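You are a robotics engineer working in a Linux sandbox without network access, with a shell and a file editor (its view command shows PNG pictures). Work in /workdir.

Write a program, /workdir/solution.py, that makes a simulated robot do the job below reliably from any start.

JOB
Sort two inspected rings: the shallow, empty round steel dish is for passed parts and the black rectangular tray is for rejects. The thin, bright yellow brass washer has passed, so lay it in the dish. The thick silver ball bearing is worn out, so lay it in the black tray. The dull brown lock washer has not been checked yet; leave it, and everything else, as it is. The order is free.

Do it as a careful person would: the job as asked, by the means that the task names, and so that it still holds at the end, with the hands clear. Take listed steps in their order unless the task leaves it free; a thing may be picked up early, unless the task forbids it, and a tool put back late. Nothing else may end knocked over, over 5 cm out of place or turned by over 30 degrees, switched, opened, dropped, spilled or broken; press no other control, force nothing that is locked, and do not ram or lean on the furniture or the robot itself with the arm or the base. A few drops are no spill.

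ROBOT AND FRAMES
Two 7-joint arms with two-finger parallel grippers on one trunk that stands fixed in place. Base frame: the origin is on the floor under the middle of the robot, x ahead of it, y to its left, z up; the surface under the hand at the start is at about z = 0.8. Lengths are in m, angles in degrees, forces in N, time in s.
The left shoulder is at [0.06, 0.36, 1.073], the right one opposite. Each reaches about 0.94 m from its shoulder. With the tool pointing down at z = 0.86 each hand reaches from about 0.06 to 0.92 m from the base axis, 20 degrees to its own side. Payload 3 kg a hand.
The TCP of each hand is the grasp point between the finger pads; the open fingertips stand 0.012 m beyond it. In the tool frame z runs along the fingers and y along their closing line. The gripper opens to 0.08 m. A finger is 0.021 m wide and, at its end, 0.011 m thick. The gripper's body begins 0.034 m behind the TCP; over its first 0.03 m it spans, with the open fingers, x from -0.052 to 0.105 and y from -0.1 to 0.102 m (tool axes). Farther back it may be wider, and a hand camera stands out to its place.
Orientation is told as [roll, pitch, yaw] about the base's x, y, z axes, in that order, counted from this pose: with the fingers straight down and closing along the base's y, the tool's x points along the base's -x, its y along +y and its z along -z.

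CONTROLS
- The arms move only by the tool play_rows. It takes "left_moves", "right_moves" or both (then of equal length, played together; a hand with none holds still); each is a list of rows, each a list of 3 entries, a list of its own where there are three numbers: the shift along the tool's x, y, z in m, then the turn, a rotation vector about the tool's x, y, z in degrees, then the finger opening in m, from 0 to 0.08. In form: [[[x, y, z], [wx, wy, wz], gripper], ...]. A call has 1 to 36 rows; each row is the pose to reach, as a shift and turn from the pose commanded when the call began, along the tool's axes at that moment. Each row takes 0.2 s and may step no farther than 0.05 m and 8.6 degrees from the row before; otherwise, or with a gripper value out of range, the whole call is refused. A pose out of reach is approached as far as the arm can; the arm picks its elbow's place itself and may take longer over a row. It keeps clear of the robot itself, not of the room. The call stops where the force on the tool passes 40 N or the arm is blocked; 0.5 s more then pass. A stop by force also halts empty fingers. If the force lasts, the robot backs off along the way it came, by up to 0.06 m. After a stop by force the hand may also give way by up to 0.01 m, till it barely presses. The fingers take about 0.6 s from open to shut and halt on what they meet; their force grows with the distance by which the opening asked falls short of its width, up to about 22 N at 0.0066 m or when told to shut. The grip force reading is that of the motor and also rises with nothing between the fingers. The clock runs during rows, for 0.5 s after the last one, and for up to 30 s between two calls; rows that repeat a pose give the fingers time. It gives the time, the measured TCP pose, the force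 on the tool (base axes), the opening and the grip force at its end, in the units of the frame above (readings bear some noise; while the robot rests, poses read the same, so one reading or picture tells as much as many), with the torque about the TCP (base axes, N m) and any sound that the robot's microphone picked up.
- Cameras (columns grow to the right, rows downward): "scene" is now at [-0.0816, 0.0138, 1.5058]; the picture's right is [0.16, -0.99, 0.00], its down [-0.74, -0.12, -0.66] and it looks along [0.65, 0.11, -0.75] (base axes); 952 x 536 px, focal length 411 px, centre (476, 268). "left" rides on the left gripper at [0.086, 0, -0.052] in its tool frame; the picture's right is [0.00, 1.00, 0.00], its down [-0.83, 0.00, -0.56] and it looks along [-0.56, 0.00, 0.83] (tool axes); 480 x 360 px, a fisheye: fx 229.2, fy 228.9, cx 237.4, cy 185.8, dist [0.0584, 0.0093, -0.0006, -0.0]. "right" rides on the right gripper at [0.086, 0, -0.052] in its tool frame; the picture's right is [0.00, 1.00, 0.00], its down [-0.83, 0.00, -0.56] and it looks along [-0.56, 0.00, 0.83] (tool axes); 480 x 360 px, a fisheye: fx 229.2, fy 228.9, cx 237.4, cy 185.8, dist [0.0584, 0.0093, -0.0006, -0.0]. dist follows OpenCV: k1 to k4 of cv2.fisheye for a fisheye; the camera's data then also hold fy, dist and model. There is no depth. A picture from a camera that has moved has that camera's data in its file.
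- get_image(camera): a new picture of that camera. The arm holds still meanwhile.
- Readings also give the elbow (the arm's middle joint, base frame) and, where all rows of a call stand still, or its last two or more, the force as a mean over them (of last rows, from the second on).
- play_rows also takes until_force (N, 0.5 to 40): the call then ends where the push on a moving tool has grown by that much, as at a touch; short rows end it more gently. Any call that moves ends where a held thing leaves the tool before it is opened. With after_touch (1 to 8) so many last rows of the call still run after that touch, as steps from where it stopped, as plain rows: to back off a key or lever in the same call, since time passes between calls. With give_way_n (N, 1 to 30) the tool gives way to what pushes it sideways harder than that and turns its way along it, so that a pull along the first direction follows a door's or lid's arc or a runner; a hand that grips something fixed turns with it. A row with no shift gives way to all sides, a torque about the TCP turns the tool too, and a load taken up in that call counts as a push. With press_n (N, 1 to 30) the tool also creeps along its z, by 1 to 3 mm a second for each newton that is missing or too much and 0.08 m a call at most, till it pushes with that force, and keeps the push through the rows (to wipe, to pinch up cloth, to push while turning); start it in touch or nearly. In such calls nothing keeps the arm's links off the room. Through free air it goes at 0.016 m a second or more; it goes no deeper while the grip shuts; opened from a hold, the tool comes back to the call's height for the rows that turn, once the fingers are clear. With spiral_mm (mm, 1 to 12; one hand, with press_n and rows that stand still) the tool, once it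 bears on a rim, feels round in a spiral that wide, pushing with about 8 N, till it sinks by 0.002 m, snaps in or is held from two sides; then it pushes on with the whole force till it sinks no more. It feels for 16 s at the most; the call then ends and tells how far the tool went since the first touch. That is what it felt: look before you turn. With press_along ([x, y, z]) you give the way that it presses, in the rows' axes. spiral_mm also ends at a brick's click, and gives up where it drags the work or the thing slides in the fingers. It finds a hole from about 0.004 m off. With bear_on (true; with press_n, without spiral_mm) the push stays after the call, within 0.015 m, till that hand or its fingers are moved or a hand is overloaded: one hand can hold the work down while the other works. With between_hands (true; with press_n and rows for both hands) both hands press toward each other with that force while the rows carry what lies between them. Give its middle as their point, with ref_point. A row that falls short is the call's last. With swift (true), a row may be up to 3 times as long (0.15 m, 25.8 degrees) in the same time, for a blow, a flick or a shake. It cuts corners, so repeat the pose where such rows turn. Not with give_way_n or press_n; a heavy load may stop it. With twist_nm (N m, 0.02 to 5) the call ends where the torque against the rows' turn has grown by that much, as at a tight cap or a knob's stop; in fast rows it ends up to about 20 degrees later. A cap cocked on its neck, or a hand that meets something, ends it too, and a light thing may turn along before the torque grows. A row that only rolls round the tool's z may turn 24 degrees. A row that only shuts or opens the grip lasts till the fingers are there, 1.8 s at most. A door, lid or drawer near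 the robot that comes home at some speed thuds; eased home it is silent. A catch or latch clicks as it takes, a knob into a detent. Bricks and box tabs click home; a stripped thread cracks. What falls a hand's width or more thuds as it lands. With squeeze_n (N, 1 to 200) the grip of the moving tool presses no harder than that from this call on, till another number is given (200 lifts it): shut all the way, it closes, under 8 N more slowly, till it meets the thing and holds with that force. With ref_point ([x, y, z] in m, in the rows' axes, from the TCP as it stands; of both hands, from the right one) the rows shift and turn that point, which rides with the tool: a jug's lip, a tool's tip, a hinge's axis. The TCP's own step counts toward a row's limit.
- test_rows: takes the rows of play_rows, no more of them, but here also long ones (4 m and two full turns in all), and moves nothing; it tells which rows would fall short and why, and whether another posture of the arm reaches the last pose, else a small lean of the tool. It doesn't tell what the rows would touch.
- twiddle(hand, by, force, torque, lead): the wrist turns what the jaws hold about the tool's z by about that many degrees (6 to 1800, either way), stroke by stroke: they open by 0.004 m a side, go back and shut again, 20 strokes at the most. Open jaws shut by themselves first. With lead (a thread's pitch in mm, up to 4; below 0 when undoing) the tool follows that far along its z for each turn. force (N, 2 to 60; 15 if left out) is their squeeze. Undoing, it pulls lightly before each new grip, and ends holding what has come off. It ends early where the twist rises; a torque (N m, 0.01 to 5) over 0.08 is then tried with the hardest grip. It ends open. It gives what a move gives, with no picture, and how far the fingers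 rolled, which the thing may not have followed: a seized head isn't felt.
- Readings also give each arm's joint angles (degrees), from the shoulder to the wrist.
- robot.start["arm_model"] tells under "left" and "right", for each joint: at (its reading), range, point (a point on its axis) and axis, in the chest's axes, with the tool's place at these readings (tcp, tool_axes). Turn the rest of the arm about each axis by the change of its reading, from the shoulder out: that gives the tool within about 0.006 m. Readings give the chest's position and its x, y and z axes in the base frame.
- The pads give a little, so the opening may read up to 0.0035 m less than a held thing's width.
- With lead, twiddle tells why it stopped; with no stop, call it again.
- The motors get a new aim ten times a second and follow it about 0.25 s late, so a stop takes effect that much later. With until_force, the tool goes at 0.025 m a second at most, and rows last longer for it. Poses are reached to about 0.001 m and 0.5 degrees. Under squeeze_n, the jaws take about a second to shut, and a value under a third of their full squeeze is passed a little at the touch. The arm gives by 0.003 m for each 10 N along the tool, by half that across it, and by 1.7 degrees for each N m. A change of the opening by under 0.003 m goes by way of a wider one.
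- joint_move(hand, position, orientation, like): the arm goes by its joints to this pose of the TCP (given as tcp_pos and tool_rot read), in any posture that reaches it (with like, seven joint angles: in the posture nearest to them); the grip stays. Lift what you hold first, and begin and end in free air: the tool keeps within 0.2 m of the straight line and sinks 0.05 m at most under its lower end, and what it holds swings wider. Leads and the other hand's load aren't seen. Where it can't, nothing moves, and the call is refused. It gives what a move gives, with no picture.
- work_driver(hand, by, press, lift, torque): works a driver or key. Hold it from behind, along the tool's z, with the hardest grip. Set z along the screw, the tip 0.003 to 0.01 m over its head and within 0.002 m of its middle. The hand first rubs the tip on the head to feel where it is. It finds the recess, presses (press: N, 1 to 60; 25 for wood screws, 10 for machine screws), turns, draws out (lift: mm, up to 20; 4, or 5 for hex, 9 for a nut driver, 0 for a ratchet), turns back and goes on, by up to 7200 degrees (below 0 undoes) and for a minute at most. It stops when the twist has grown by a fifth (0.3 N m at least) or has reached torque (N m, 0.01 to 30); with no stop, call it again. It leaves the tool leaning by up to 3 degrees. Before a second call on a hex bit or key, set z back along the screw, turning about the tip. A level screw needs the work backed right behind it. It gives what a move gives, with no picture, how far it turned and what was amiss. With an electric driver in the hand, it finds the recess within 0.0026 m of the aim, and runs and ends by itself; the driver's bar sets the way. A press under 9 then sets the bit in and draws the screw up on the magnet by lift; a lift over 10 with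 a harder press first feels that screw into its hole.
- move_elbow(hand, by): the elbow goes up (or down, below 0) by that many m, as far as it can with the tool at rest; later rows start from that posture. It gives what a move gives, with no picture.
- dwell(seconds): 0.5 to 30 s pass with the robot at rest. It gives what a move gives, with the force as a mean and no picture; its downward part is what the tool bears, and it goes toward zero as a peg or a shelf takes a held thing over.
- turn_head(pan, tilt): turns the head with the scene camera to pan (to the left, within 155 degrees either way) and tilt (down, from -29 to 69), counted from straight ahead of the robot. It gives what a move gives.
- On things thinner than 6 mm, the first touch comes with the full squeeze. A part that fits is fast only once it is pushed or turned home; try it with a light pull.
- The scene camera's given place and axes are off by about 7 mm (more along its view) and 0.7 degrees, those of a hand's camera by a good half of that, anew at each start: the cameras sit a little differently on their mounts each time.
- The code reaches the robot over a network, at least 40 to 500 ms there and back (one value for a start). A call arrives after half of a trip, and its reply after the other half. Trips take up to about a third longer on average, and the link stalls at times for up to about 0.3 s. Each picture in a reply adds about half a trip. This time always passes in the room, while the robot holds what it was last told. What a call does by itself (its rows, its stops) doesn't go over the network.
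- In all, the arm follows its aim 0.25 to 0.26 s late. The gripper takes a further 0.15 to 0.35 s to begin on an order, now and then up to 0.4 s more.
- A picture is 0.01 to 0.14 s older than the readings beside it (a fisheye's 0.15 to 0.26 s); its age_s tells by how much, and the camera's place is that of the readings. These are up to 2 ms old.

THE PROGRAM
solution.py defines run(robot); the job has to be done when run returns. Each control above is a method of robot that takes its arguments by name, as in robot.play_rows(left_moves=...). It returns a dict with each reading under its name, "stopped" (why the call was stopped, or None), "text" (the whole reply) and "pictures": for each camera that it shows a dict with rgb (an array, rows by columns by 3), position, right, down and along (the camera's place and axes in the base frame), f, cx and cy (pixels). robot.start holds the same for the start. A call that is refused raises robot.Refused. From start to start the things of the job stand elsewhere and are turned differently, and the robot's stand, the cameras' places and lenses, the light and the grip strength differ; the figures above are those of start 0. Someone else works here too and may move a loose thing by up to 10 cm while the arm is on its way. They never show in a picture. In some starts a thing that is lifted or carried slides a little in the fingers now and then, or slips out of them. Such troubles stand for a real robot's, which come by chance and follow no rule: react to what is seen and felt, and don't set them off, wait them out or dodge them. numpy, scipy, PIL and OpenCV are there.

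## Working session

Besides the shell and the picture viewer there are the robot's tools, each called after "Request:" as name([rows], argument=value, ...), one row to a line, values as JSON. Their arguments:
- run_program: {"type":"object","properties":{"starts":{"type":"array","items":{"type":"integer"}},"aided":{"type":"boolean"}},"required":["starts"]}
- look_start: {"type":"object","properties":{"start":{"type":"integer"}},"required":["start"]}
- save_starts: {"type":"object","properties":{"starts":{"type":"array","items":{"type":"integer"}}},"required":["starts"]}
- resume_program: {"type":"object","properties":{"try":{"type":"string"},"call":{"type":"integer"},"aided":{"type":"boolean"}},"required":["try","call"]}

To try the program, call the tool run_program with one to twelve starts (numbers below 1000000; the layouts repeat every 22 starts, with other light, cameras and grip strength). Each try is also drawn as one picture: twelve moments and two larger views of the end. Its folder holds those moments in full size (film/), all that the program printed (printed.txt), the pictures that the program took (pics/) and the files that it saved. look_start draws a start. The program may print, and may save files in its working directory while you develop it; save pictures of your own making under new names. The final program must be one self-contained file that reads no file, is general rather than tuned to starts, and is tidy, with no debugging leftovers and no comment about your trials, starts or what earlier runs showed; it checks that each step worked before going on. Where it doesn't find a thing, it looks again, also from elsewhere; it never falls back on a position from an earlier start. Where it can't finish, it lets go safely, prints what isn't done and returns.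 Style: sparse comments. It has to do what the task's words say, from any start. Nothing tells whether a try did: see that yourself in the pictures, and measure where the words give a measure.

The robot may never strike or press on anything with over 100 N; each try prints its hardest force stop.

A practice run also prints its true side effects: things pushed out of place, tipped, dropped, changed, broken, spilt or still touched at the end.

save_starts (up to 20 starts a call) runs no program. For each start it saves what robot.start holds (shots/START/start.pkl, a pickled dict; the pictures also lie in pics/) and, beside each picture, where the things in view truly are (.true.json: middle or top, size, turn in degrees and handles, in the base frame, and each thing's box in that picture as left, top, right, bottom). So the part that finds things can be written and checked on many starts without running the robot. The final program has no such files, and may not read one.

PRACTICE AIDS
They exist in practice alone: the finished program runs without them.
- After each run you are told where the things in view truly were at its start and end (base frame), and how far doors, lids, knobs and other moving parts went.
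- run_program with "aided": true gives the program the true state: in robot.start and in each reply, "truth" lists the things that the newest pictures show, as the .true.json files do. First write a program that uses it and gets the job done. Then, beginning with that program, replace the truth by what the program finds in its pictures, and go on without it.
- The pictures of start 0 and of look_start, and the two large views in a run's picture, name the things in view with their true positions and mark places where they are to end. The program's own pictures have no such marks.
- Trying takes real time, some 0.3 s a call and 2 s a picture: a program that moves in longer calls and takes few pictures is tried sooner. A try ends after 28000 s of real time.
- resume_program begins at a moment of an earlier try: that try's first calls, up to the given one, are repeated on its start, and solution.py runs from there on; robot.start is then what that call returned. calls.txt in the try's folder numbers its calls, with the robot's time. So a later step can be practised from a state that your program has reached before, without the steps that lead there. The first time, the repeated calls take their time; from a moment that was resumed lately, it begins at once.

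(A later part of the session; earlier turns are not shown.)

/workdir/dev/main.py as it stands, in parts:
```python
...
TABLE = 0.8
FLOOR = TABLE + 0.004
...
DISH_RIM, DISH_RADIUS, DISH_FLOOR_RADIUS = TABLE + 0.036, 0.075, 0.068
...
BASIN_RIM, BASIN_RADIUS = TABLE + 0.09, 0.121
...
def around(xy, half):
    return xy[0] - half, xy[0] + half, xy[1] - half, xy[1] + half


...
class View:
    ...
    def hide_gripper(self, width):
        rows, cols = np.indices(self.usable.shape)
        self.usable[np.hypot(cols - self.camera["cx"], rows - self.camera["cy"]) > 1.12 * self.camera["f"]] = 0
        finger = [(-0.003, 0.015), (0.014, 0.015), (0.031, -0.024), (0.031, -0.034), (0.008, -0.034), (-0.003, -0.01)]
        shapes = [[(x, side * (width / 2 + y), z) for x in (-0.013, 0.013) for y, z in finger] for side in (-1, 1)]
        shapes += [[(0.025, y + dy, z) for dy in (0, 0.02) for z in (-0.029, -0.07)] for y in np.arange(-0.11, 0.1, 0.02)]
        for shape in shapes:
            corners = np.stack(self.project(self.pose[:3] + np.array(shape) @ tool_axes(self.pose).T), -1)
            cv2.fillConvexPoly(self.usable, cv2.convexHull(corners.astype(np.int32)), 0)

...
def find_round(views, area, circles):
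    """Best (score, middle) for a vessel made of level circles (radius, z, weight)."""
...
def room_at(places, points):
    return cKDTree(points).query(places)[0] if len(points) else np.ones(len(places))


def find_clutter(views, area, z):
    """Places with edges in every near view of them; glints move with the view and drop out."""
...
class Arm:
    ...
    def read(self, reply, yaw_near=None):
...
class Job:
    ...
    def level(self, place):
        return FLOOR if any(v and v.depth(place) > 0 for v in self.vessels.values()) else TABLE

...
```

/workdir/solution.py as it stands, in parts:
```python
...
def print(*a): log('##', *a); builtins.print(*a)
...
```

```bash
cd /workdir && sed -n 330,700p dev/main.py
```

```text
        return DISH_RADIUS - distance(places, self.middle)

    def obstacles(self):
        profile = ((DISH_RADIUS, DISH_RIM), (DISH_RADIUS - 0.002, TABLE + 0.024), (DISH_FLOOR_RADIUS + 0.002, TABLE + 0.01))
        return np.vstack([walls(self.middle + circle(r, 5)[0], z, 0.006) for r, z in profile])

    def spots(self, arm):
        nearer = -unit(arm.bearing_to(self.middle))
        return [(900 * shift, self.middle + nearer * shift) for shift in (0, 0.012, 0.024, 0.034)]


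class Tray:
    name, sure, well_inside = "black tray", 0.3, 0.008

    def __init__(self, middle, yaw, contents=np.zeros((0, 2))):
        self.middle, self.yaw, self.contents = middle, yaw, contents
        self.axes = unit(np.array([yaw, yaw + 90]))

    @staticmethod
    def outline(yaw, inset):
        along = np.linspace(-1, 1, 50)
        points, normals = [], []
        for normal, (across, length) in zip(yaw + np.arange(0, 360, 90), (TRAY_HALF, TRAY_HALF[::-1]) * 2):
            out, side, arc = unit(normal), unit(normal + 90), normal + np.arange(0, 90, 10)
            points += [out * (across - inset) + side * (length - TRAY_CORNER) * along[:, None],
                       out * (across - TRAY_CORNER) + side * (length - TRAY_CORNER) + unit(arc) * (TRAY_CORNER - inset)]
            normals += [np.full(len(along), normal), arc]
        return np.vstack(points), np.concatenate(normals)

    @classmethod
    def find(cls, views, area, like=None):
        step, pad = 0.003, 75
        places = grid(widened(area, pad * step), step)
        field = edge_field(views, places, TRAY_RIM - 0.002)

        def fit(yaw):
            score = sum(outline_score(field, *cls.outline(yaw, inset), step) for inset in (0, TRAY_LIP)) / 2
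            return *best_place(score, places, pad), yaw

        turn = 90 if like is None else 4 if area[1] - area[0] < 0.1 else 32
        coarse = max(map(fit, (0 if like is None else like.yaw) + np.arange(-turn, turn + 1, 4)), key=lambda f: f[0])
        score, middle, yaw = max(map(fit, coarse[2] + np.arange(-2, 3)), key=lambda f: f[0])
        return score, cls(middle, yaw) if like is None else cls(middle, yaw, like.contents)

    def depth(self, places):
        return (TRAY_HALF - np.abs((np.asarray(places)[..., :2] - self.middle) @ self.axes.T)).min(-1) - 0.01

    def obstacles(self):
        profile = ((0, TRAY_RIM), (0.007, TRAY_RIM), (0.014, TRAY_RIM), (0.015, TABLE + 0.03), (0.019, TABLE + 0.01))
        return np.vstack([walls(self.middle + self.outline(self.yaw, inset)[0], z, 0.008) for inset, z in profile])

    def note_contents(self, views):
        points = find_clutter(views, around(self.middle, 0.22), FLOOR + 0.004)
        self.contents = (points[self.depth(points) > 0.02] - self.middle) @ self.axes.T

    def clutter(self):
        return self.middle + self.contents @ self.axes

    def spots(self, arm):
        places = self.middle + grid((-0.105, 0.106, -0.06, 0.061), 0.015).reshape(-1, 2) @ self.axes
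        costs = 1500 * np.clip(0.045 - room_at(places, self.clutter()), 0, None) + 150 * distance(places, self.middle)
        return list(zip(costs, places))


def room_at(places, points):
    return cKDTree(points).query(places)[0] if len(points) else np.ones(len(places))


def find_clutter(views, area, z):
    """Places with edges in every near view of them; glints move with the view and drop out."""
    places = grid(area, 0.002)
    weakest = np.full(places.shape[:2], np.inf)
    for view in views:
        slope, seen = view.slopes(places, z)
        seen &= view.pixel(places) < 0.0028
        weakest[seen] = np.minimum(weakest, ndimage.maximum_filter(np.abs(slope), 5))[seen]
    return places[ndimage.binary_erosion((weakest > 0.06) & np.isfinite(weakest), np.ones((3, 3)))]


def find_carton(views):
    """Obstacle points round the space that stands on the bench and looks like cardboard from all views."""
    places = grid((0.3, 1.2, -0.8, 0.8), 0.01)
    masks = []
    for view in views:
        r, g, b = np.moveaxis(blur(view.rgb, 1), -1, 0)
        orange = ((r - b > 0.4 * r + 5) & (g - b > 0.15 * r) & (r - g > 0.08 * r)).astype(np.uint8)
        masks.append(cv2.morphologyEx(orange, cv2.MORPH_CLOSE, np.ones((9, 9), np.uint8)).astype(np.float32))
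    levels = []
    for z in TABLE + np.arange(0.015, 0.12, 0.02):
        samples = [view.sample(places, z, mask) for view, mask in zip(views, masks)]
        hits = sum((value > 0.5) & seen for value, seen in samples)
        misses = sum((value <= 0.5) & seen for value, seen in samples)
        levels.append((hits >= 2) & (hits >= 3 * misses))
    footprint = ndimage.binary_opening(np.mean(levels, 0) > 0.8, np.ones((3, 3)))
    footprint = ndimage.binary_closing(footprint, np.ones((5, 5)))
    sides = places[footprint & ~ndimage.binary_erosion(footprint)]
    top = walls(places[::2, ::2][footprint[::2, ::2]], CARTON_TOP, 0.02)
    return np.vstack([top] + [walls(sides, z, 0.02) for z in np.linspace(TABLE + 0.03, CARTON_TOP, 7)])


def find_basin(views):
    score, middle = find_round(views, (0.5, 1.25, -0.6, 0.6), [(BASIN_RADIUS - lip, BASIN_RIM, 0.5) for lip in (0, 0.01)])
    if score < 0.28:
        return np.zeros((0, 4))
    profile = ((BASIN_RADIUS, BASIN_RIM), (BASIN_RADIUS - 0.01, TABLE + 0.05), (BASIN_RADIUS - 0.04, BASIN_RIM + 0.025))
    return np.vstack([walls(middle + circle(r, 6)[0], z, 0.015) for r, z in profile])


# ---------------------------------------------------------------- arms


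def lean_of(pose):
    return Rotation.from_rotvec([pose[5], -pose[4], 0], degrees=True).as_matrix()


def tool_axes(pose):
    c, s = unit(pose[3])
    return lean_of(pose) @ np.array([[c, -s, 0], [s, c, 0], [0, 0, 1]]) @ DOWN


def at_height(pose, z):
    return np.r_[pose[:2], z, pose[3:]]


def touching(spot, level, yaw, lean, pinch=0.0):
    """The pose whose fingertips touch the level, with their point at tool x = pinch over the spot."""
    pose = np.r_[0, 0, 0, yaw, lean]
    axes = tool_axes(pose)
    pose[:2] = spot - (axes @ [pinch, 0, TIP])[:2]
    pose[2] = level - TIP * axes[2, 2] + PAD * abs(axes[2, 0]) + 0.025 * abs(axes[2, 1])
    return pose


def finger_boxes(opening):
    half = opening / 2
    boxes = [([-PAD, half, -0.01], [PAD, half + 0.011, TIP]), ([-PAD, half, -0.034], [PAD, half + 0.027, -0.008])]
    return np.array([np.sort(np.array(box) * [1, side, 1], 0) for box in boxes for side in (-1, 1)])


def box_distance(points, low, high):
    """Signed distance of points from a box."""
    over = np.maximum(low - points, points - high)
    return np.linalg.norm(np.maximum(over, 0), axis=-1) + np.minimum(over.max(-1), 0)


class Arm:
    def __init__(self, name, start):
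        self.name, self.side = name, 1 if name == "left" else -1
        shoulder = np.array(start["arm_model"][name]["point"][0])
        self.shoulder = np.array(start["chest position"]) + shoulder @ np.array(start["chest axes"])
        self.mount = np.zeros(3)
        self.pose = np.zeros(6)
        self.held = self.taken_at = None
        self.read(start)
        self.opening = min(self.width, 0.08)

    def read(self, reply, yaw_near=None):
        axes = Rotation.from_euler("xyz", reply[self.name + "_tool_rot"], degrees=True).as_matrix() @ DOWN
        off = np.linalg.norm(axes[:2, 2])
        lean = axes[:2, 2] / max(off, 1e-9) * np.degrees(np.arctan2(off, -axes[2, 2]))
        pose = np.r_[reply[self.name + "_tcp_pos"], 0, lean]
        twist = lean_of(pose).T @ axes @ DOWN
        near = self.pose[3] if yaw_near is None else yaw_near
        pose[3] = near + (np.degrees(np.arctan2(twist[1, 0], twist[0, 0])) - near + 180) % 360 - 180
        self.pose, self.width = pose, reply[self.name + "_width"]
        self.swivel = reply[self.name + "_joint angles"][2]

    def stop(self, x, y, yaw):
        return np.array([x, self.side * y, HIGH, self.side * yaw, 0, 0])

    def bearing_to(self, place):
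        dx, dy = place[:2] - self.shoulder[:2]
        return np.degrees(np.arctan2(dy, dx))

    def headings(self, place):
        """(cost, yaw) for the yaws that the wrist allows at a place."""
        return [(0.12 * abs(turn - 15), self.bearing_to(place) - self.side * turn) for turn in range(-90, 181, 15)]

    def wrist(self, pose, axes):
        back = pose[:3] - 0.207 * axes[:, 2]
        out = back - self.shoulder
        out -= axes[:, 2] * (out @ axes[:, 2])
        return back - 0.088 * out / np.linalg.norm(out)

    def intrusion(self, pose, opening, obstacles, slack=0.0):
        """How far the hand and wrist cut into the obstacles' margins; infinite where the pose is out of reach."""
        axes = tool_axes(pose)
        wrist = self.wrist(pose, axes)
        if not STRETCH[0] - slack < np.linalg.norm(wrist - self.shoulder) < STRETCH[1] + slack:
            return np.inf
        lowest = pose[2] + (HAND_BOXES * axes[2]).min(1).sum(1).min()
        if lowest < TABLE + 0.015:
            return np.inf
        near = obstacles[distance(obstacles, pose) < 0.33]
        if not len(near):
            return 0.0
        local = (near[:, :3] - pose[:3]) @ axes
        boxes = np.concatenate([HAND_BOXES, finger_boxes(opening)])
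        gaps = [box_distance(local, *box) for box in boxes]
        back = np.r_[-unit(self.bearing_to(wrist)), 0.25]
        gaps += [np.linalg.norm(near[:, :3] - wrist - along * back, axis=1) - 0.08 for along in (0, 0.08)]
        return max(0.0, (near[:, 3] - np.min(gaps, 0)).max())

    def calibrate(self, sightings, ring):
        """Corrects the camera's place on the hand so that all sightings of a resting ring agree; gives its place."""
        rows, values = [np.c_[np.zeros((3, 2)), 0.15 * np.eye(3)]], [np.zeros(3)]
        for place, level, view, mount in sightings:
            ray = raised(place, level + ring.thickness) - view.origin
            effect = view.axes.T[:2] - np.outer(ray[:2] / ray[2], view.axes.T[2])
            rows.append(np.c_[np.eye(2), -effect])
            values.append(place + effect @ (self.mount - mount))
        solution = np.linalg.lstsq(np.vstack(rows), np.concatenate(values), rcond=None)[0]
        self.mount = self.mount + solution[2:]
        return solution[:2]


def row_fractions(count):
    """Progress along a move, row by row, with a soft start and a soft stop."""
    speed = np.r_[0.3, 0.7, np.ones(count - 1), 0.7, 0.35, 0.1]
    return np.r_[np.cumsum(speed) / speed.sum(), 1]


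# ---------------------------------------------------------------- the job


class Job:
    def __init__(self, robot):
        self.robot = robot
        self.arms = [Arm(name, robot.start) for name in ("left", "right")]
        self.vessels = {WASHER: None, BEARING: None}
        self.furniture = np.zeros((0, 4))
        self.views = []
        self.surveys = 0
        self.places = {}
        self.failed = []
        self.active = None

    # ---- moving

    def play(self, paths, **options):
        moves = {}
        for arm, poses in paths.items():
            axes = tool_axes(arm.pose)
            moves[arm.name + "_moves"] = [
                [(axes.T @ (pose[:3] - arm.pose[:3])).tolist(),
                 Rotation.from_matrix(axes.T @ tool_axes(pose)).as_rotvec(degrees=True).tolist(), float(arm.opening)]
                for pose in poses]
        try:
            reply = self.robot.play_rows(**moves, **options)
        except self.robot.Refused as refusal:
            raise Setback(f"a move was refused: {refusal}")
        for arm in self.arms:
            arm.read(reply, (arm.pose[3] + paths[arm][-1][3]) / 2 if arm in paths else None)
        for arm in self.arms:
            if arm.held and arm.width < 1.2 * arm.held.radius:
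                ring, arm.held = arm.held, None
                self.places[ring] = arm.pose[:2]
                raise Slip(f"the {ring.name} slipped out of the fingers")
        return reply["stopped"] or ""

    def move(self, goals, step=0.035):
        """Moves the arms in straight lines."""
        stalls = 0
        while stalls < 2:
            ways = {arm: goal - arm.pose for arm, goal in goals.items()}
            count = max(max(np.linalg.norm(w[:3]) / step, (abs(w[3]) + np.linalg.norm(w[4:])) / 7) for w in ways.values())
            share = min(1.0, 22 / max(count, 1))
            fractions = share * row_fractions(max(1, int(np.ceil(count * share))))
            aims = {arm: arm.pose + np.outer(fractions, way) for arm, way in ways.items()}
            stopped = self.play(aims)
            if "force" in stopped or "blocked" in stopped:
                raise Setback("the arm met something on its way")
            errors = np.abs([aims[arm][-1] - arm.pose for arm in goals])
            if errors[:, :3].max() > 0.006 or errors[:, 3:].max() > 3:
                stalls += 1
            elif share == 1:
                return
        raise Setback("the arm fell short of a pose")

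    def lower(self, arm, z, step, force):
        """Goes straight down to z, and tells whether it touched something on the way."""
        while arm.pose[2] > z + 0.001:
            heights = np.maximum(arm.pose[2] - step * np.arange(1, 37), z)
            heights = heights[:np.argmin(heights) + 1]
            if self.play({arm: [at_height(arm.pose, h) for h in heights]}, until_force=force):
                return True
            if arm.pose[2] > heights[-1] + 0.004:
                raise Setback("the arm fell short of a pose")
            if heights[-1] <= z:
                break
        return False

    def set_fingers(self, arm, opening):
        arm.opening = opening
        self.play({arm: [arm.pose] * 4})

    def rise(self, arm, z):
        if arm.pose[2] < z - 0.005:
            self.move({arm: at_height(arm.pose, z)}, 0.02)

    def raise_elbow(self, arm):
        """An elbow that is left to wander aside ends up running a shoulder joint into its stop."""
        if abs(arm.swivel) > 33:
            with suppress(self.robot.Refused):
                arm.read(self.robot.move_elbow(hand=arm.name, by=0.3))

    def obstacles(self):
        return np.vstack([self.furniture] + [v.obstacles() for v in self.vessels.values() if v])

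    def travel(self, arm, goal):
        """Goes to a pose above the rims by the first route that is clear."""
        self.rise(arm, CARRY if goal[2] < HOVER or arm.held else HOVER)
        self.raise_elbow(arm)
        start, obstacles = arm.pose, self.obstacles()
        way = goal - start
        aside = np.r_[-way[1], way[0], 0, 0, 0, 0] / max(distance(start, goal), 1e-6)

        def above(pose):
            reach = distance(pose, arm.shoulder)
            return np.r_[pose[:2] - unit(arm.bearing_to(pose)) * max(reach - 0.72, 0), HIGH, pose[3:]]

        routes = [[goal]] + [[start + way / 2 + aside * shift, goal] for shift in (0.07, -0.07, 0.15, -0.15)]
        routes += [[above(start), goal], [above(goal), goal], [above(start), above(goal), goal]]

        def intrusion(route):
            poses = [a + (b - a) * f for a, b in zip([start] + route, route) for f in np.linspace(0.1, 1, 10)]
            return round(max(arm.intrusion(pose, arm.width, obstacles, 0.01) for pose in poses), 3)

        route = next((r for r in routes if intrusion(r) == 0), None) or min(routes[::-1], key=intrusion)
        for pose in route:
            self.move({arm: pose}, 0.022 if arm.held else 0.035)

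    def use(self, arm):
        """Makes room for this arm by parking the other; parks both if there is none."""
        if self.active not in (None, arm):
            self.travel(self.active, self.active.stop(*PARK))
        self.active = arm

    @contextmanager
    def trying(self, arm, pose):
        """Notes a pose that leads to a setback, so that the next try prefers another."""
        try:
            yield
        except Setback as setback:
            if not isinstance(setback, Slip):
                self.failed.append((arm, pose))
            raise

    def choose(self, arm, options, opening, small=(), clutter=(), limit=0.012):
        """The cheapest (cost, pose) among the options, counting tight clearances and earlier failures."""
        obstacles = np.vstack([self.obstacles(), *small])
        best = (np.inf, None)
        for cost, pose in sorted(options, key=lambda option: option[0]):
            if cost >= best[0]:
                break
            cost += 60 * sum(a is arm and np.linalg.norm(p[:3] - pose[:3]) < 0.03 and abs(p[3] - pose[3]) < 25
                             for a, p in self.failed)
            if len(clutter):
                local = (clutter - pose[:2]) @ unit(pose[3] + np.array([0, 90])).T
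                half = np.array([PAD, opening / 2 + 0.011])
                cost += 3000 * np.clip(0.008 - box_distance(local, -half, half).min(), 0, 0.014)
            if cost < best[0]:
                intrusion = arm.intrusion(pose, opening, obstacles)
                if intrusion <= limit and cost + 25000 * intrusion < best[0]:
                    best = (cost + 25000 * intrusion, pose)
        return best

    # ---- looking

    def look(self, arm):
        return View(self.robot.get_image(camera=arm.name)["pictures"][arm.name], arm)
```

```bash
cd /workdir && sed -n 700,1100p dev/main.py
```

```text
        return View(self.robot.get_image(camera=arm.name)["pictures"][arm.name], arm)

    def survey(self):
        """Looks the bench over with all cameras, each time from other places."""
        self.use(None)
        self.move({arm: at_height(arm.pose, max(arm.pose[2], HIGH)) for arm in self.arms})
        views = []
        for arm in self.arms:
            self.raise_elbow(arm)
            arm.opening = 0.08
        for stop in SURVEYS[self.surveys % len(SURVEYS)]:
            self.move({arm: arm.stop(*stop) for arm in self.arms})
            views += [self.look(arm) for arm in self.arms]
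        self.move({arm: arm.stop(*PARK) for arm in self.arms})
        self.surveys += 1
        self.robot.turn_head(pan=0, tilt=45)
        self.views = views + [View(self.robot.get_image(camera="scene")["pictures"]["scene"])]
        self.furniture = np.vstack([find_carton(self.views), find_basin(views)])
        for ring, kind in ((WASHER, Dish), (BEARING, Tray)):
            score, vessel = kind.find(views, BENCH)
            if score > kind.sure:
                self.vessels[ring] = vessel
                if kind is Tray:
                    vessel.note_contents(views)

    def level(self, place):
        return FLOOR if any(v and v.depth(place) > 0 for v in self.vessels.values()) else TABLE

    def leads(self, ring):
        """Places where the last survey suggests the ring, the likeliest first."""
        leads = []
        for view in self.views:
            for score, place in ring.find(view, WITHIN_REACH):
                weight = max(score - 0.2, 0) * (1 if view.arm else 0.5)
                same = [lead for lead in leads if distance(lead[1], place) < (0.015 if view.arm else 0.035)]
                if same:
                    max(same, key=lambda lead: lead[0])[0] += weight
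                elif weight > 0:
                    leads.append([weight, place])
        tray = self.vessels[BEARING]
        for lead in leads:
            if ring is BEARING and tray.depth(lead[1]) > 0:
                lead[0] *= 0.1  # from afar, other parts in the tray look like a bearing
        return [place for _, place in sorted(leads, key=lambda lead: -lead[0])]

    def sight(self, ring, view, place, half=0.15, sure=None):
        """The ring in a close view, within half of the place, or None."""
        found = [f for f in ring.find(view, around(place, half), self.level(place), 3) if view.pixel(f[1]) < 0.002]
        if not found or found[0][0] < (sure or ring.sure):
            return None
        level = self.level(found[0][1])
        again = ring.find(view, around(found[0][1], 0.012), level, 1) if level != self.level(place) else found
        return Sighting((again or found)[0][1], level, view, view.arm.mount)

    def viewpoint(self, arm, place, unlike=()):
        """Cheapest (cost, pose) to look down on a place, turned well away from the given views."""
        out, options = unit(arm.bearing_to(place)), []
        for (cost, yaw), tilt, back in product(arm.headings(place), (0, 12, 24), (0, 0.04, 0.08, 0.12, -0.06)):
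            if all(view.arm is not arm or abs(view.pose[3] - yaw) > 50 for view in unlike):
                options.append((cost + tilt + 600 * abs(back), np.r_[place - out * back, HOVER, yaw, out * tilt]))
        return self.choose(arm, options, 0.08, limit=0.003)

    def inspect(self, ring, arm, place, tries=3, unlike=()):
        """Looks closely for the ring round a place, from several sides if need be, since glare can hide it."""
        views = list(unlike)
        for _ in range(tries):
            pose = self.viewpoint(arm, place, views)[1]
            if pose is None:
                break
            self.use(arm)
            arm.opening = 0.08
            with self.trying(arm, pose):
                self.travel(arm, pose)
            views.append(self.look(arm))
            sighting = self.sight(ring, views[-1], place)
            if sighting:
                self.places[ring] = sighting.place
                return sighting
        return None

    def locate(self, ring):
        """A close sighting of the ring: where it was last, else where a survey suggests it."""
        if ring in self.places:
            sighting = self.inspect(ring, self.arm_for(ring, self.places[ring]), self.places[ring])
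            if sighting:
                return sighting
            del self.places[ring]
            self.survey()
        visited = []
        for turn in range(len(SURVEYS)):
            if turn:
                self.survey()
            for place in [p for p in self.leads(ring) if all(distance(p, v) > 0.05 for v in visited)][:3]:
                visited.append(place)
                sighting = self.inspect(ring, self.arm_for(ring, place), place, 2)
                if sighting:
                    return sighting
        return None

    def recheck(self, ring, views):
        """Refits the ring's vessel in close views, and tells whether it has been moved."""
        old = self.vessels[ring]
        here, refined = old.find(views, around(old.middle, 0.012), old)
        there, moved = old.find(views, around(old.middle, 0.13), old)
        if there > max(1.5 * here, 0.6 * old.sure):
            self.vessels[ring] = moved
            return True
        if here > old.sure:
            self.vessels[ring] = refined
        return False

    # ---- planning

    def grasp(self, ring, arm, place, small=(), clutter=()):
        """Cheapest (cost, pose) to pinch the ring; it leans or grips off centre only for reach or room."""
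        level, options = self.level(place), []
        tilts = (0, 5, -5, 10, -10, 15, -15) if ring is WASHER else (0, 8, -8, 16, -16, 24, -24)
        for (cost, yaw), tilt in product(arm.headings(place), tilts):
            if tilt:
                # A leaning finger touches down with one corner, so the ring has to be near that corner.
                from_corner = np.clip(0.25 * ring.thickness / np.sin(np.radians(abs(tilt))), 0.003, PAD)
                pinches = [(abs(tilt) * (8 if ring is WASHER else 3), np.sign(tilt) * (PAD - from_corner))]
            else:
                pinches = [(1e6 * x * x, x) for x in (0, 0.003, -0.003, 0.006, -0.006, 0.008, -0.008)]
            options += [(cost + extra, touching(place, level, yaw, tilt * unit(yaw), x)) for extra, x in pinches]
        return self.choose(arm, options, 2 * ring.radius + 0.016, small, clutter)

    def release(self, ring, arm, spots, level, yaw_now, clutter=()):
        """Cheapest (cost, pose) to lay the ring on one of the (cost, place) spots."""
        options = []
        spots = sorted(spots, key=lambda spot: spot[0] + 500 * max(distance(spot[1], arm.shoulder) - 0.78, 0))[:24]
        for extra, spot in spots:
            out = unit(arm.bearing_to(spot))
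            tilts = (0, 5, 10, 15, 20, 25, 30, 35) if distance(spot, arm.shoulder) > 0.78 else (0,)
            options += [(extra + cost + 0.08 * abs(yaw - yaw_now) + tilt, touching(spot, level, yaw, tilt * out))
                        for (cost, yaw), tilt in product(arm.headings(spot), tilts)]
        return self.choose(arm, options, 2 * ring.radius + 0.01, clutter=clutter, limit=0.005)

    def delivery(self, ring, arm, yaw_now, clutter=()):
        return self.release(ring, arm, self.vessels[ring].spots(arm), FLOOR, yaw_now, clutter)

    def handover(self, ring, arm):
        """A pose that lays the ring on free bench where the other arm can take it on."""
        places = grid((0.45, 0.62, -0.2, 0.2), 0.02).reshape(-1, 2)
        taken = np.vstack([self.obstacles()[:, :2], *(p for r, p in self.places.items() if r is not ring)])
        clutter = find_clutter(self.views[:-1], (0.4, 0.68, -0.26, 0.26), TABLE)
        costs = 800 * np.clip(0.12 - room_at(places, taken), 0, None) + 800 * np.clip(0.05 - room_at(places, clutter), 0, None)
        spots = [(cost + 100 * abs(place[1]), place) for cost, place in zip(costs, places) if self.level(place) == TABLE]
        return self.release(ring, arm, spots, TABLE, arm.pose[3], clutter)[1]

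    def arm_for(self, ring, place):
        """The arm that takes the ring from this place to its vessel most easily, else one that reaches or sees it."""
        def cost(arm):
            staying = 15 * (arm is not self.active)
            if self.vessels[ring].depth(place) > 0:
                return self.viewpoint(arm, place)[0] + 3 * staying
            taking, pose = self.grasp(ring, arm, place)
            if pose is None:
                return 2000 + self.viewpoint(arm, place)[0]
            return taking + min(self.delivery(ring, arm, pose[3])[0], 300) + staying
        return min(self.arms, key=cost)

    # ---- handling

    def neighbours(self, ring, place, views):
        """The other rings near a place as obstacles, and whatever else lies there as clutter."""
        small = []
        for other, view in product({WASHER, BEARING, LOCK_WASHER} - {ring}, views):
            for score, spot in other.find(view, around(place, 0.07), self.level(place), 2):
                if score > other.sure and distance(spot, place) > 0.8 * (ring.radius + other.radius):
                    small.append(walls(spot + circle(other.radius, 20)[0], self.level(place) + other.thickness, 0.006))
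        clutter = find_clutter(views, around(place, 0.06), self.level(place))
        return small, clutter[distance(clutter, place) > ring.radius + ring.thickness + 0.004]

    def take(self, ring, first, doubted):
        """Pinches the sighted ring and lifts it."""
        arm = first.view.arm
        second = self.inspect(ring, arm, first.place, 2, [first.view])
        if second and distance(second.place, first.place) > 0.018:
            raise Setback(f"the {ring.name} has been moved")
        sightings = [s for s in (first, second) if s]
        views = [s.view for s in sightings]
        place = arm.calibrate(sightings, ring)
        for owner, vessel in self.vessels.items():
            if vessel.depth(place) > -0.13:
                self.recheck(owner, views)
        pose = self.grasp(ring, arm, place, *self.neighbours(ring, place, views))[1]
        if pose is None:
            raise Setback(f"there is no room to grip the {ring.name}")

        arm.opening = 2 * ring.radius + 0.016
        with self.trying(arm, pose):
            self.travel(arm, at_height(pose, CARRY))
            if self.lower(arm, max(CLOSE, pose[2] + 0.028), 0.004, 6):
                raise Setback("something is in the hand's way")
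        view = self.look(arm)
        last = self.sight(ring, view, place, 0.012, 0.7 * ring.sure)
        if last:
            pose[:2] += arm.calibrate(sightings + [last], ring) - place
        elif not any(distance(place, p) < 0.006 for p in doubted):
            # A rim may hide it from this close, so a place that is confirmed once more from above is trusted.
            doubted.append(place)
            elsewhere = self.sight(ring, view, place)
            self.places[ring] = elsewhere.place if elsewhere else place
            raise Setback(f"the {ring.name} is no longer seen under the hand")
        with self.trying(arm, pose):
            self.pinch(ring, arm, pose)
        arm.held, arm.taken_at = ring, pose
        self.rise(arm, CARRY)

    def pinch(self, ring, arm, pose):
        """Feels for the surface beside the ring and closes the fingers there."""
        self.move({arm: at_height(pose, arm.pose[2])})
        if self.lower(arm, pose[2] + 0.014, 0.003, 5):
            raise Setback("something is in the hand's way")
        self.move({arm: at_height(pose, pose[2] + 0.012)})
        # After failures at this place, allow for a ring that lies on top of another part.
        perch = 0.011 if sum(distance(p, pose) < 0.02 for _, p in self.failed) > 1 else 0.005
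        if not self.lower(arm, pose[2] - 0.008, 0.0008, 3) or arm.pose[2] > pose[2] + perch:
            raise Setback("the fingertips did not come down beside the ring")
        self.set_fingers(arm, 0)
        if not -0.005 < arm.width - 2 * ring.radius < 0.0008:
            self.set_fingers(arm, min(max(arm.width, 2 * ring.radius) + 0.012, 0.08))
            raise Setback(f"the fingers did not close on the {ring.name}")

    def lay(self, arm, pose):
        """Lowers the held ring till it touches, and lets go."""
        ring = arm.held
        self.travel(arm, at_height(pose, CARRY))
        touched = self.lower(arm, pose[2] + 0.012, 0.003, 5) or self.lower(arm, pose[2] - 0.008, 0.0008, 3)
        if not touched or arm.pose[2] > pose[2] + ring.radius + 0.002:
            raise Setback(f"the {ring.name} did not come to rest where it should")
        self.let_go(arm)

    def let_go(self, arm):
        # Fingertips that press on a light vessel would drag it along as they open.
        self.move({arm: at_height(arm.pose, arm.pose[2] + 0.0015)})
        ring, arm.held = arm.held, None
        self.places[ring] = arm.pose[:2]
        self.set_fingers(arm, 2 * ring.radius + 0.01)
        self.rise(arm, HOVER)

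    def deliver(self, ring, arm):
        """Carries the held ring over its vessel, looks at that once more, and lays the ring in."""
        clutter = ()
        pose = self.delivery(ring, arm, arm.pose[3])[1]
        if pose is None:
            pose = self.handover(ring, arm)
        else:
            for _ in range(3):
                with self.trying(arm, pose):
                    self.travel(arm, at_height(pose, CARRY))
                view = self.look(arm)
                moved = self.recheck(ring, [view])
                if ring is BEARING:
                    clutter = np.vstack([self.vessels[ring].clutter(), find_clutter([view], around(pose, 0.12), FLOOR + 0.004)])
                pose = self.delivery(ring, arm, arm.pose[3], clutter)[1]
                if pose is None or not moved:
                    break
        if pose is None:
            raise Setback(f"there is no room to lay down the {ring.name}")
        with self.trying(arm, pose):
            self.lay(arm, pose)

    def depth_in_vessel(self, ring, sighting):
        if self.vessels[ring].depth(sighting.place) > -0.13:
            self.recheck(ring, [sighting.view])
        return self.vessels[ring].depth(sighting.place)

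    def sort(self, ring):
        """Works on one ring until it is seen lying in its vessel."""
        doubted, at_wall = [], 0
        for _ in range(ATTEMPTS):
            try:
                if not (self.active and self.active.held):
                    sighting = self.locate(ring)
                    if sighting is None:
                        return False
                    depth = self.depth_in_vessel(ring, sighting)
                    at_wall += depth > ring.radius / 2
                    if depth > self.vessels[ring].well_inside or at_wall > 2 and depth > ring.radius / 2:
                        return True
                    if self.arm_for(ring, sighting.place) is not self.active:
                        continue
                    self.take(ring, sighting, doubted)
                self.deliver(ring, self.active)
            except Setback as setback:
                print(f"Trying again: {setback}.")
        if self.active and self.active.held:
            self.put_back(self.active)
        return False

    def put_back(self, arm):
        """Lays the held ring where it was taken, or else on whatever is under the hand."""
        with suppress(Setback):
            self.lay(arm, arm.taken_at)
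        if arm.held:
            with suppress(Setback):
                self.lower(arm, TABLE, 0.002, 3)
        if arm.held:
            self.let_go(arm)

    def still_home(self, ring):
        place = self.places[ring]
        scores = [f[0] for view in self.views[:-1] for f in ring.find(view, around(place, 0.012), FLOOR, 1)]
        return self.vessels[ring].depth(place) > 0 and max(scores, default=0) > ring.sure

    def work(self, left):
        """Sorts both rings, and keeps the list of those that are left up to date."""
        for _ in SURVEYS:
            self.survey()
            if all(self.vessels.values()):
                break
        else:
            raise Setback("the dish or the tray was not found")
        for _ in range(2):
            left[:] = [ring for ring in left if not self.sort(ring)]
        self.survey()
        for ring in (WASHER, BEARING):
            if ring not in left and not self.still_home(ring):
                left.append(ring)
                if self.sort(ring):
                    left.remove(ring)


def run(robot):
    job, left = Job(robot), [WASHER, BEARING]
    try:
        job.work(left)
    except Setback as setback:
        print(f"Stopped: {setback}.")
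    try:
        job.use(None)
    except Setback as setback:
        print(f"Could not park the arm: {setback}.")
    for ring in left:
        print(f"Not done: the {ring.name} is not in the {(Dish if ring is WASHER else Tray).name}.")
    if not left:
        print("Done: the brass washer lies in the steel dish and the ball bearing in the black tray.")
```

```bash
cd /workdir && for d in runs/012_start*; do echo "== $d"; cat $d/printed.txt | head -12; grep "TRUE brass" $d/out.txt | tail -1; grep "TRUE ball" $d/out.txt | tail -1; done
```

```text
== runs/012_start110
Done: the brass washer lies in the steel dish and the ball bearing in the black tray.
      TRUE brass washer [0.533, -0.14, 0.817] -> [0.533, -0.139, 0.805] tilt 1
== runs/012_start111
Trying again: the ball bearing slipped out of the fingers.
Trying again: the ball bearing slipped out of the fingers.
Done: the brass washer lies in the steel dish and the ball bearing in the black tray.
      TRUE brass washer [0.831, -0.109, 0.808] -> [0.83, -0.109, 0.805] tilt 0
== runs/012_start112
Trying again: the brass washer slipped out of the fingers.
Trying again: the ball bearing slipped out of the fingers.
Done: the brass washer lies in the steel dish and the ball bearing in the black tray.
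      TRUE brass washer [0.831, -0.087, 0.879] -> [0.822, -0.093, 0.805] tilt 180
== runs/012_start113
Trying again: the brass washer slipped out of the fingers.
Done: the brass washer lies in the steel dish and the ball bearing in the black tray.
      TRUE brass washer [0.86, -0.093, 0.81] -> [0.861, -0.093, 0.805] tilt 0
== runs/012_start114
Done: the brass washer lies in the steel dish and the ball bearing in the black tray.
      TRUE brass washer [0.669, -0.203, 0.818] -> [0.668, -0.203, 0.805] tilt 1
== runs/012_start115
Done: the brass washer lies in the steel dish and the ball bearing in the black tray.
      TRUE brass washer [0.778, -0.17, 0.818] -> [0.778, -0.17, 0.805] tilt 0
== runs/012_start116
Trying again: the brass washer is no longer seen under the hand.
Done: the brass washer lies in the steel dish and the ball bearing in the black tray.
      TRUE brass washer [0.787, -0.1, 0.817] -> [0.787, -0.101, 0.805] tilt 0
== runs/012_start117
Done: the brass washer lies in the steel dish and the ball bearing in the black tray.
      TRUE brass washer [0.761, -0.151, 0.808] -> [0.761, -0.151, 0.805] tilt 0
== runs/012_start118
Trying again: the brass washer is no longer seen under the hand.
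Trying again: the brass washer slipped out of the fingers.
Done: the brass washer lies in the steel dish and the ball bearing in the black tray.
      TRUE brass washer [0.84, -0.118, 0.808] -> [0.84, -0.118, 0.805] tilt 0
== runs/012_start119
Done: the brass washer lies in the steel dish and the ball bearing in the black tray.
      TRUE brass washer [0.857, -0.12, 0.813] -> [0.857, -0.12, 0.805] tilt 0
== runs/012_start120
Trying again: the ball bearing is no longer seen under the hand.
Done: the brass washer lies in the steel dish and the ball bearing in the black tray.
      TRUE brass washer [0.765, -0.181, 0.818] -> [0.764, -0.181, 0.805] tilt 1
== runs/012_start121
Trying again: the brass washer is no longer seen under the hand.
Done: the brass washer lies in the steel dish and the ball bearing in the black tray.
      TRUE brass washer [0.852, -0.206, 0.818] -> [0.853, -0.206, 0.806] tilt 5
```

```bash
cd /workdir && cat dev/spy.py && ls runs/012_start112 runs/012_start112/film && cat runs/012_start112/out.txt | head -80
```

```text
# ======================= dev only
import builtins, pickle, time, traceback
_f = open('out.txt', 'w')
def log(*a): builtins.print(*a, file=_f, flush=True)
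def print(*a): log('##', *a); builtins.print(*a)
np.set_printoptions(precision=4, suppress=True, linewidth=200)
class Spy:
    def __init__(s, r):
        s.r = r; s.start = r.start; s.Refused = r.Refused; s.known = {}; s.last = r.start; s.log = []; s.note(r.start); s.n = 0
    def note(s, L):
        for t in L.get('truth', []):
            c = t.get('centre', t.get('top')); n = t['name'] + ('_top' if 'top' in t else '')
            if any(k in n for k in ('bolt', 'race', 'chip')): continue
            if n in s.known:
                o = s.known[n].get('centre', s.known[n].get('top'))
                if np.linalg.norm(np.array(o) - c) > .003: log('      TRUE', n, o, '->', c, 'tilt', t.get('tilt'))
            s.known[n] = t
    def __getattr__(s, name):
        def call(**kw):
            L = getattr(s.r, name)(**kw); s.n += 1
            if 'clock' in L: s.last = L
            if name == "move_elbow": log("  %d ELBOW" % s.n, kw, L[kw["hand"] + "_joint angles"])
            if name == 'play_rows':
                for h in ('left', 'right'):
                    if h + '_moves' in kw:
                        log('  %d t%.1f' % (s.n, L['clock']), h, len(kw[h + '_moves']), 'uf' if 'until_force' in kw else '', L[h + '_tcp_pos'], L[h + '_tool_rot'], 'w', L[h + '_width'], (L['stopped'] or '')[:95])
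                if 'sound' in L: log('  SOUND', L['sound'])
            s.note(L)
            if name == 'get_image':
                c = kw['camera']; p = dict(L['pictures'][c]); p['png'] = cv2.imencode('.png', p.pop('rgb'))[1].tobytes()
                log('  %d pic' % s.n, c, len(s.log))
                s.log.append(dict(tag=traceback.extract_stack()[-3].name, cam=c, pic=p, known=dict(s.known), truth=L.get('truth'), read={k: v for k, v in s.last.items() if k.startswith(('left_', 'right_', 'clock'))}))
            return L
        return call
def _trace(cls, name, show):
    f = getattr(cls, name)
    def g(*a, **k):
        t = time.process_time(); r = f(*a, **k); log('   >', name, show(a, r), '%.1fs' % (time.process_time() - t)); return r
    setattr(cls, name, g)
def _true(ring):
    t = SPY.known.get('brass washer' if ring is WASHER else 'worn ball bearing'); return np.array(t['centre'][:2]) if t else np.full(2, np.nan)
_trace(Job, 'sight', lambda a, r: (a[1].name, r and r.place, r and np.round(1e3 * (r.place - _true(a[1])), 1)))
_trace(Arm, 'calibrate', lambda a, r: (len(a[1]), 'CALERR', np.round(1e3 * (r - _true(a[2])), 1), np.round(1e3 * a[0].mount, 1)))
_trace(Job, 'grasp', lambda a, r: (a[2].name, round(r[0]), r[1]) if r[1] is not None else (a[2].name, None))
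_trace(Job, 'release', lambda a, r: (a[2].name, round(r[0]), r[1]) if r[1] is not None else (a[2].name, None))
_trace(Job, 'recheck', lambda a, r: (a[0].vessels[a[1]].name, a[0].vessels[a[1]].middle, r))
_trace(Job, 'leads', lambda a, r: r[:3])
_trace(Job, 'still_home', lambda a, r: r)
_trace(Job, 'neighbours', lambda a, r: ([x[:, :2].mean(0) for x in r[0]], len(r[1])))
_trace(Job, 'survey', lambda a, r: [v and v.middle for v in a[0].vessels.values()])
_run = run
def run(robot):
    global SPY
    SPY = Spy(robot)
    try: _run(SPY)
    finally: pickle.dump(SPY.log, open('log.pkl', 'wb'))
runs/012_start112:
calls.txt
film
film.png
log.pkl
out.txt
pics
printed.txt
solution.py

runs/012_start112/film:
00_0s.png
01_14s.png
02_40s.png
03_53s.png
04_67s.png
05_85s.png
06_105s.png
07_120s.png
08_139s.png
09_158s.png
10_188s.png
11_189s.png
  1 t2.1 left 7  [0.6377, 0.23, 1.1343] [0.0, 0.0, 0.0] w 0.0803 
  1 t2.1 right 7  [0.6588, -0.2141, 1.0903] [0.0, 0.0, 0.0] w 0.0803 
  2 t4.3 left 8  [0.5993, 0.1698, 1.0902] [0.0, 0.0, 0.0] w 0.0803 
  2 t4.3 right 8  [0.6003, -0.1697, 1.0895] [0.0, 0.0, 0.0] w 0.0803 
  3 pic left 0
  4 pic right 1
  5 t8.1 left 13  [0.3408, 0.1699, 1.0894] [0.0, 0.0, 0.0] w 0.0803 
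  5 t8.1 right 13  [0.3394, -0.1701, 1.0904] [0.0, 0.0, 0.0] w 0.0803 
  6 pic left 2
  7 pic right 3
  8 t12.8 left 18  [0.2998, 0.6002, 1.0903] [0.2, 0.1, 29.7] w 0.0803 
  8 t12.8 right 18  [0.2998, -0.5999, 1.0894] [-0.2, 0.1, -29.9] w 0.0803 
  10 pic scene 4
   > survey [array([ 0.828, -0.086]), array([0.683, 0.217])] 8.2s
   > leads [array([ 0.7   , -0.0434])] 2.1s
   > grasp ('left', 0, array([  0.7   ,  -0.0434,   0.812 , -47.2382,   0.    ,  -0.    ])) 0.0s
   > release ('left', 61, array([  0.7951,  -0.0669,   0.8189, -30.157 ,  17.293 , -10.0474])) 0.2s
   > grasp ('right', 0, array([ 0.7   , -0.0434,  0.812 , 41.321 ,  0.    ,  0.    ])) 0.0s
   > release ('right', 11, array([ 0.826 , -0.0867,  0.8187, 34.633 ,  9.4186,  3.3599])) 0.1s
  11 t30.6 right 26  [0.7017, -0.0434, 0.9224] [-0.2, -0.2, 41.0] w 0.0803 
  12 pic right 5
   > sight ('brass washer', array([ 0.6976, -0.0484]), array([-5.4, -4.4])) 0.3s
   > recheck ('steel dish', array([ 0.828, -0.092]), False) 0.1s
   > grasp ('left', 0, array([  0.6976,  -0.0484,   0.812 , -47.6552,   0.    ,  -0.    ])) 0.0s
   > release ('left', 120, array([  0.8029,  -0.0772,   0.8219, -45.4906,  21.5428, -12.6849])) 0.2s
   > grasp ('right', 0, array([ 0.6976, -0.0484,  0.812 , 41.0449,  0.    ,  0.    ])) 0.0s
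   > release ('right', 11, array([ 0.826 , -0.0927,  0.8187, 34.2348,  9.4418,  3.2944])) 0.1s
  13 t35.1 right 14  [0.698, -0.049, 0.9205] [0.1, 0.0, -18.5] w 0.0803 
  14 pic right 6
   > sight ('brass washer', array([ 0.697 , -0.0404]), array([-6. ,  3.6])) 0.2s
   > calibrate (2, 'CALERR', array([1.2, 0.1]), array([-1. ,  7. ,  1.3])) 0.0s
   > recheck ('steel dish', array([ 0.834, -0.086]), False) 0.1s
   > neighbours ([array([0.7012, 0.0005]), array([0.7008, 0.0001])], 580) 0.7s
   > grasp ('right', 19, array([ 0.7042, -0.0439,  0.812 , 41.1367,  0.    ,  0.    ])) 0.1s
  15 t40.0 right 14  [0.7039, -0.0443, 0.89] [0.1, 0.0, 40.8] w 0.0347 
  16 t43.0 right 12 uf [0.7044, -0.044, 0.8423] [0.1, 0.0, 40.8] w 0.0347 
  17 pic right 7
   > sight ('brass washer', array([ 0.7048, -0.0429]), array([1.8, 1.1])) 0.1s
   > calibrate (3, 'CALERR', array([1. , 0.2]), array([-1. ,  6.5,  3.9])) 0.0s
  18 t45.2 right 6  [0.7032, -0.0442, 0.8424] [0.1, 0.0, 41.3] w 0.0347 
  19 t47.0 right 6 uf [0.7038, -0.0442, 0.8263] [0.1, 0.0, 41.3] w 0.0347 
  20 t48.9 right 6  [0.7036, -0.0431, 0.8235] [0.1, 0.0, 41.3] w 0.0347 
  21 t53.1 right 25 uf [0.7039, -0.0436, 0.812] [0.1, 0.0, 41.3] w 0.0347 stopped in row 18 (right hand): the force on the tool changed by as much as was asked; the comm
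  22 t55.0 right 4  [0.7039, -0.0436, 0.812] [0.1, 0.0, 41.3] w 0.0174 
  23 t57.4 right 9  [0.7038, -0.0431, 0.8897] [0.1, 0.0, 41.3] w 0.0174 
      TRUE brass washer [0.703, -0.044, 0.801] -> [0.703, -0.044, 0.879] tilt 0
   > release ('right', 11, array([ 0.832 , -0.0867,  0.8187, 34.4923,  9.4269,  3.3368])) 0.1s
  24 t60.6 right 12  [0.8323, -0.0872, 0.8903] [-2.9, -9.5, 34.5] w 0.0174 
      TRUE brass washer [0.703, -0.044, 0.879] -> [0.833, -0.087, 0.88] tilt 10
  25 pic right 8
   > recheck ('steel dish', array([ 0.832, -0.086]), False) 0.1s
   > release ('right', 10, array([ 0.83  , -0.0867,  0.8187, 34.539 ,  9.4241,  3.3445])) 0.1s
  26 t62.9 right 6  [0.8304, -0.0867, 0.8897] [-2.5, -9.7, 34.9] w 0.0174 
  27 t64.7 right 20 uf [0.8297, -0.0864, 0.8761] [-2.5, -9.7, 34.9] w 0.0 stopped in row 7 (right hand): the held thing left the tool; the commanded pose is now the meas
      TRUE brass washer [0.831, -0.087, 0.879] -> [0.822, -0.093, 0.805] tilt 180
## Trying again: the brass washer slipped out of the fingers.
  28 t67.1 right 8  [0.8294, -0.0864, 0.9191] [-2.5, -9.8, 34.9] w 0.0794 
  29 t68.9 right 6  [0.83, -0.0866, 0.9208] [-3.2, -11.7, 35.1] w 0.0794 
  30 pic right 9
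   > sight ('brass washer', array([ 0.8227, -0.0934]), array([ 0.7, -0.4])) 0.3s
   > recheck ('steel dish', array([ 0.834, -0.084]), False) 0.1s
   > leads [array([ 0.619 , -0.0584]), array([ 0.64, -0.3 ]), array([ 0.837 , -0.1284])] 3.4s
   > grasp ('left', 0, array([  0.619 ,  -0.0584,   0.812 , -51.8305,   0.    ,  -0.    ])) 0.1s
   > release ('left', 15, array([  0.668 ,   0.217 ,   0.816 , -28.2484,   0.    ,  -0.    ])) 0.1s
   > grasp ('right', 0, array([ 0.619 , -0.0584,  0.812 , 43.349 ,  0.    ,  0.    ])) 0.0s
   > release ('right', 22, array([ 0.6223,  0.2163,  0.8169, 45.7088,  3.4915,  3.579 ])) 0.4s
  31 t76.6 right 12  [0.6186, -0.0583, 0.9211] [0.1, 0.0, 43.3] w 0.0794 
  32 pic right 10
   > sight ('ball bearing', array([ 0.6234, -0.0578]), array([1.4, 0.2])) 0.3s
   > grasp ('left', 0, array([  0.6234,  -0.0578,   0.812 , -51.5758,   0.    ,  -0.    ])) 0.1s
   > release ('left', 15, array([  0.668 ,   0.217 ,   0.816 , -28.2484,   0.    ,  -0.    ])) 0.1s
   > grasp ('right', 0, array([ 0.6234, -0.0578,  0.812 , 43.2091,  0.    ,  0.    ])) 0.0s
   > release ('right', 22, array([ 0.6223,  0.2163,  0.8169, 45.7088,  3.4915,  3.579 ])) 0.4s
  33 t81.3 right 14  [0.6238, -0.0577, 0.9193] [0.0, 0.1, -16.7] w 0.0794 
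  34 pic right 11
   > sight ('ball bearing', array([ 0.6234, -0.0584]), array([ 1.4, -0.4])) 0.3s
   > calibrate (2, 'CALERR', array([ 0.9, -0.1]), array([-0.8,  6. ,  3.8])) 0.0s
   > neighbours ([], 221) 0.7s
   > grasp ('right', 4, array([ 0.6229, -0.0581,  0.812 , 13.2063,  0.    ,  0.    ])) 0.1s
  35 t85.3 right 10  [0.6228, -0.0579, 0.8901] [-0.2, 0.3, 12.7] w 0.0478 
```

```bash
cd /workdir && python - <<'E'
import ast,re,collections
src=open('dev/main.py').read()
t=ast.parse(src)
defs=set()
for n in ast.walk(t):
    if isinstance(n,(ast.FunctionDef,ast.ClassDef)): defs.add(n.name)
    if isinstance(n,ast.Name) and isinstance(n.ctx,ast.Store): defs.add(n.id)
    if isinstance(n,ast.Attribute) and isinstance(n.ctx,ast.Store): defs.add(n.attr)
    if isinstance(n,ast.alias): defs.add(n.asname or n.name)
    if isinstance(n,ast.arg): defs.add(n.arg)
loads=collections.Counter()
for n in ast.walk(t):
    if isinstance(n,ast.Name) and isinstance(n.ctx,ast.Load): loads[n.id]+=1
    if isinstance(n,ast.Attribute) and isinstance(n.ctx,ast.Load): loads[n.attr]+=1
print([d for d in defs if not loads[d]])
print(max(len(l) for l in src.splitlines()))
print([ (i+1,len(l)) for i,l in enumerate(src.splitlines()) if len(l)>120])
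print([l.strip() for l in src.splitlines() if '#' in l])
E
cp dev/main.py solution.py; grep -n "open(\|truth\|pickle" solution.py
```

```text
['run', '_', '__init__']
128
[(115, 122), (333, 124), (431, 122), (595, 122), (846, 127), (847, 121), (955, 128)]
['# Stops of the left hand as (x, y, yaw); the right hand mirrors them.', '# ---------------------------------------------------------------- pictures', '# ---------------------------------------------------------------- rings', '# ---------------------------------------------------------------- vessels and obstacles', '# ---------------------------------------------------------------- arms', '# ---------------------------------------------------------------- the job', '# ---- moving', '# ---- looking', 'lead[0] *= 0.1  # from afar, other parts in the tray look like a bearing', '# ---- planning', '# A leaning finger touches down with one corner, so the ring has to be near that corner.', '# ---- handling', '# A rim may hide it from this close, so a place that is confirmed once more from above is trusted.', '# After failures at this place, allow for a ring that lies on top of another part.', '# Fingertips that press on a light vessel would drag it along as they open.']
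```

```bash
cd /workdir && python - <<'E'
p='dev/main.py'
s=open(p).read()
def rep(a,b):
    global s
    assert s.count(a)==1,a
    s=s.replace(a,b)
rep("""        shapes += [[(0.025, y + dy, z) for dy in (0, 0.02) for z in (-0.029, -0.07)] for y in np.arange(-0.11, 0.1, 0.02)]
""","""        shapes += [[(0.025, y + dy, z) for dy in (0, 0.02) for z in (-0.029, -0.07)]
                   for y in np.arange(-0.11, 0.1, 0.02)]
""")
rep("""        profile = ((DISH_RADIUS, DISH_RIM), (DISH_RADIUS - 0.002, TABLE + 0.024), (DISH_FLOOR_RADIUS + 0.002, TABLE + 0.01))
""","""        profile = ((DISH_RADIUS, DISH_RIM), (DISH_RADIUS - 0.002, TABLE + 0.024),
                   (DISH_FLOOR_RADIUS + 0.002, TABLE + 0.01))
""")
rep("""    score, middle = find_round(views, (0.5, 1.25, -0.6, 0.6), [(BASIN_RADIUS - lip, BASIN_RIM, 0.5) for lip in (0, 0.01)])
""","""    rims = [(BASIN_RADIUS - lip, BASIN_RIM, 0.5) for lip in (0, 0.01)]
    score, middle = find_round(views, (0.5, 1.25, -0.6, 0.6), rims)
""")
rep("""            count = max(max(np.linalg.norm(w[:3]) / step, (abs(w[3]) + np.linalg.norm(w[4:])) / 7) for w in ways.values())
""","""            count = max(max(np.linalg.norm(way[:3]) / step, (abs(way[3]) + np.linalg.norm(way[4:])) / 7)
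                        for way in ways.values())
""")
rep("""        costs = 800 * np.clip(0.12 - room_at(places, taken), 0, None) + 800 * np.clip(0.05 - room_at(places, clutter), 0, None)
        spots = [(cost + 100 * abs(place[1]), place) for cost, place in zip(costs, places) if self.level(place) == TABLE]
""","""        lack = np.clip(0.12 - room_at(places, taken), 0, None) + np.clip(0.05 - room_at(places, clutter), 0, None)
        costs = 800 * lack + 100 * np.abs(places[:, 1])
        spots = [(cost, place) for cost, place in zip(costs, places) if self.level(place) == TABLE]
""")
rep("""                    clutter = np.vstack([self.vessels[ring].clutter(), find_clutter([view], around(pose, 0.12), FLOOR + 0.004)])
""","""                    below = find_clutter([view], around(pose, 0.12), FLOOR + 0.004)
                    clutter = np.vstack([self.vessels[ring].clutter(), below])
""")
open(p,'w').write(s)
print([ (i+1,len(l)) for i,l in enumerate(s.splitlines()) if len(l)>120])
E
cp dev/main.py solution.py && python -c "import solution" && md5sum solution.py
```

```text
[]
a91a78401d604cedb256b64759b6f89a  solution.py
```

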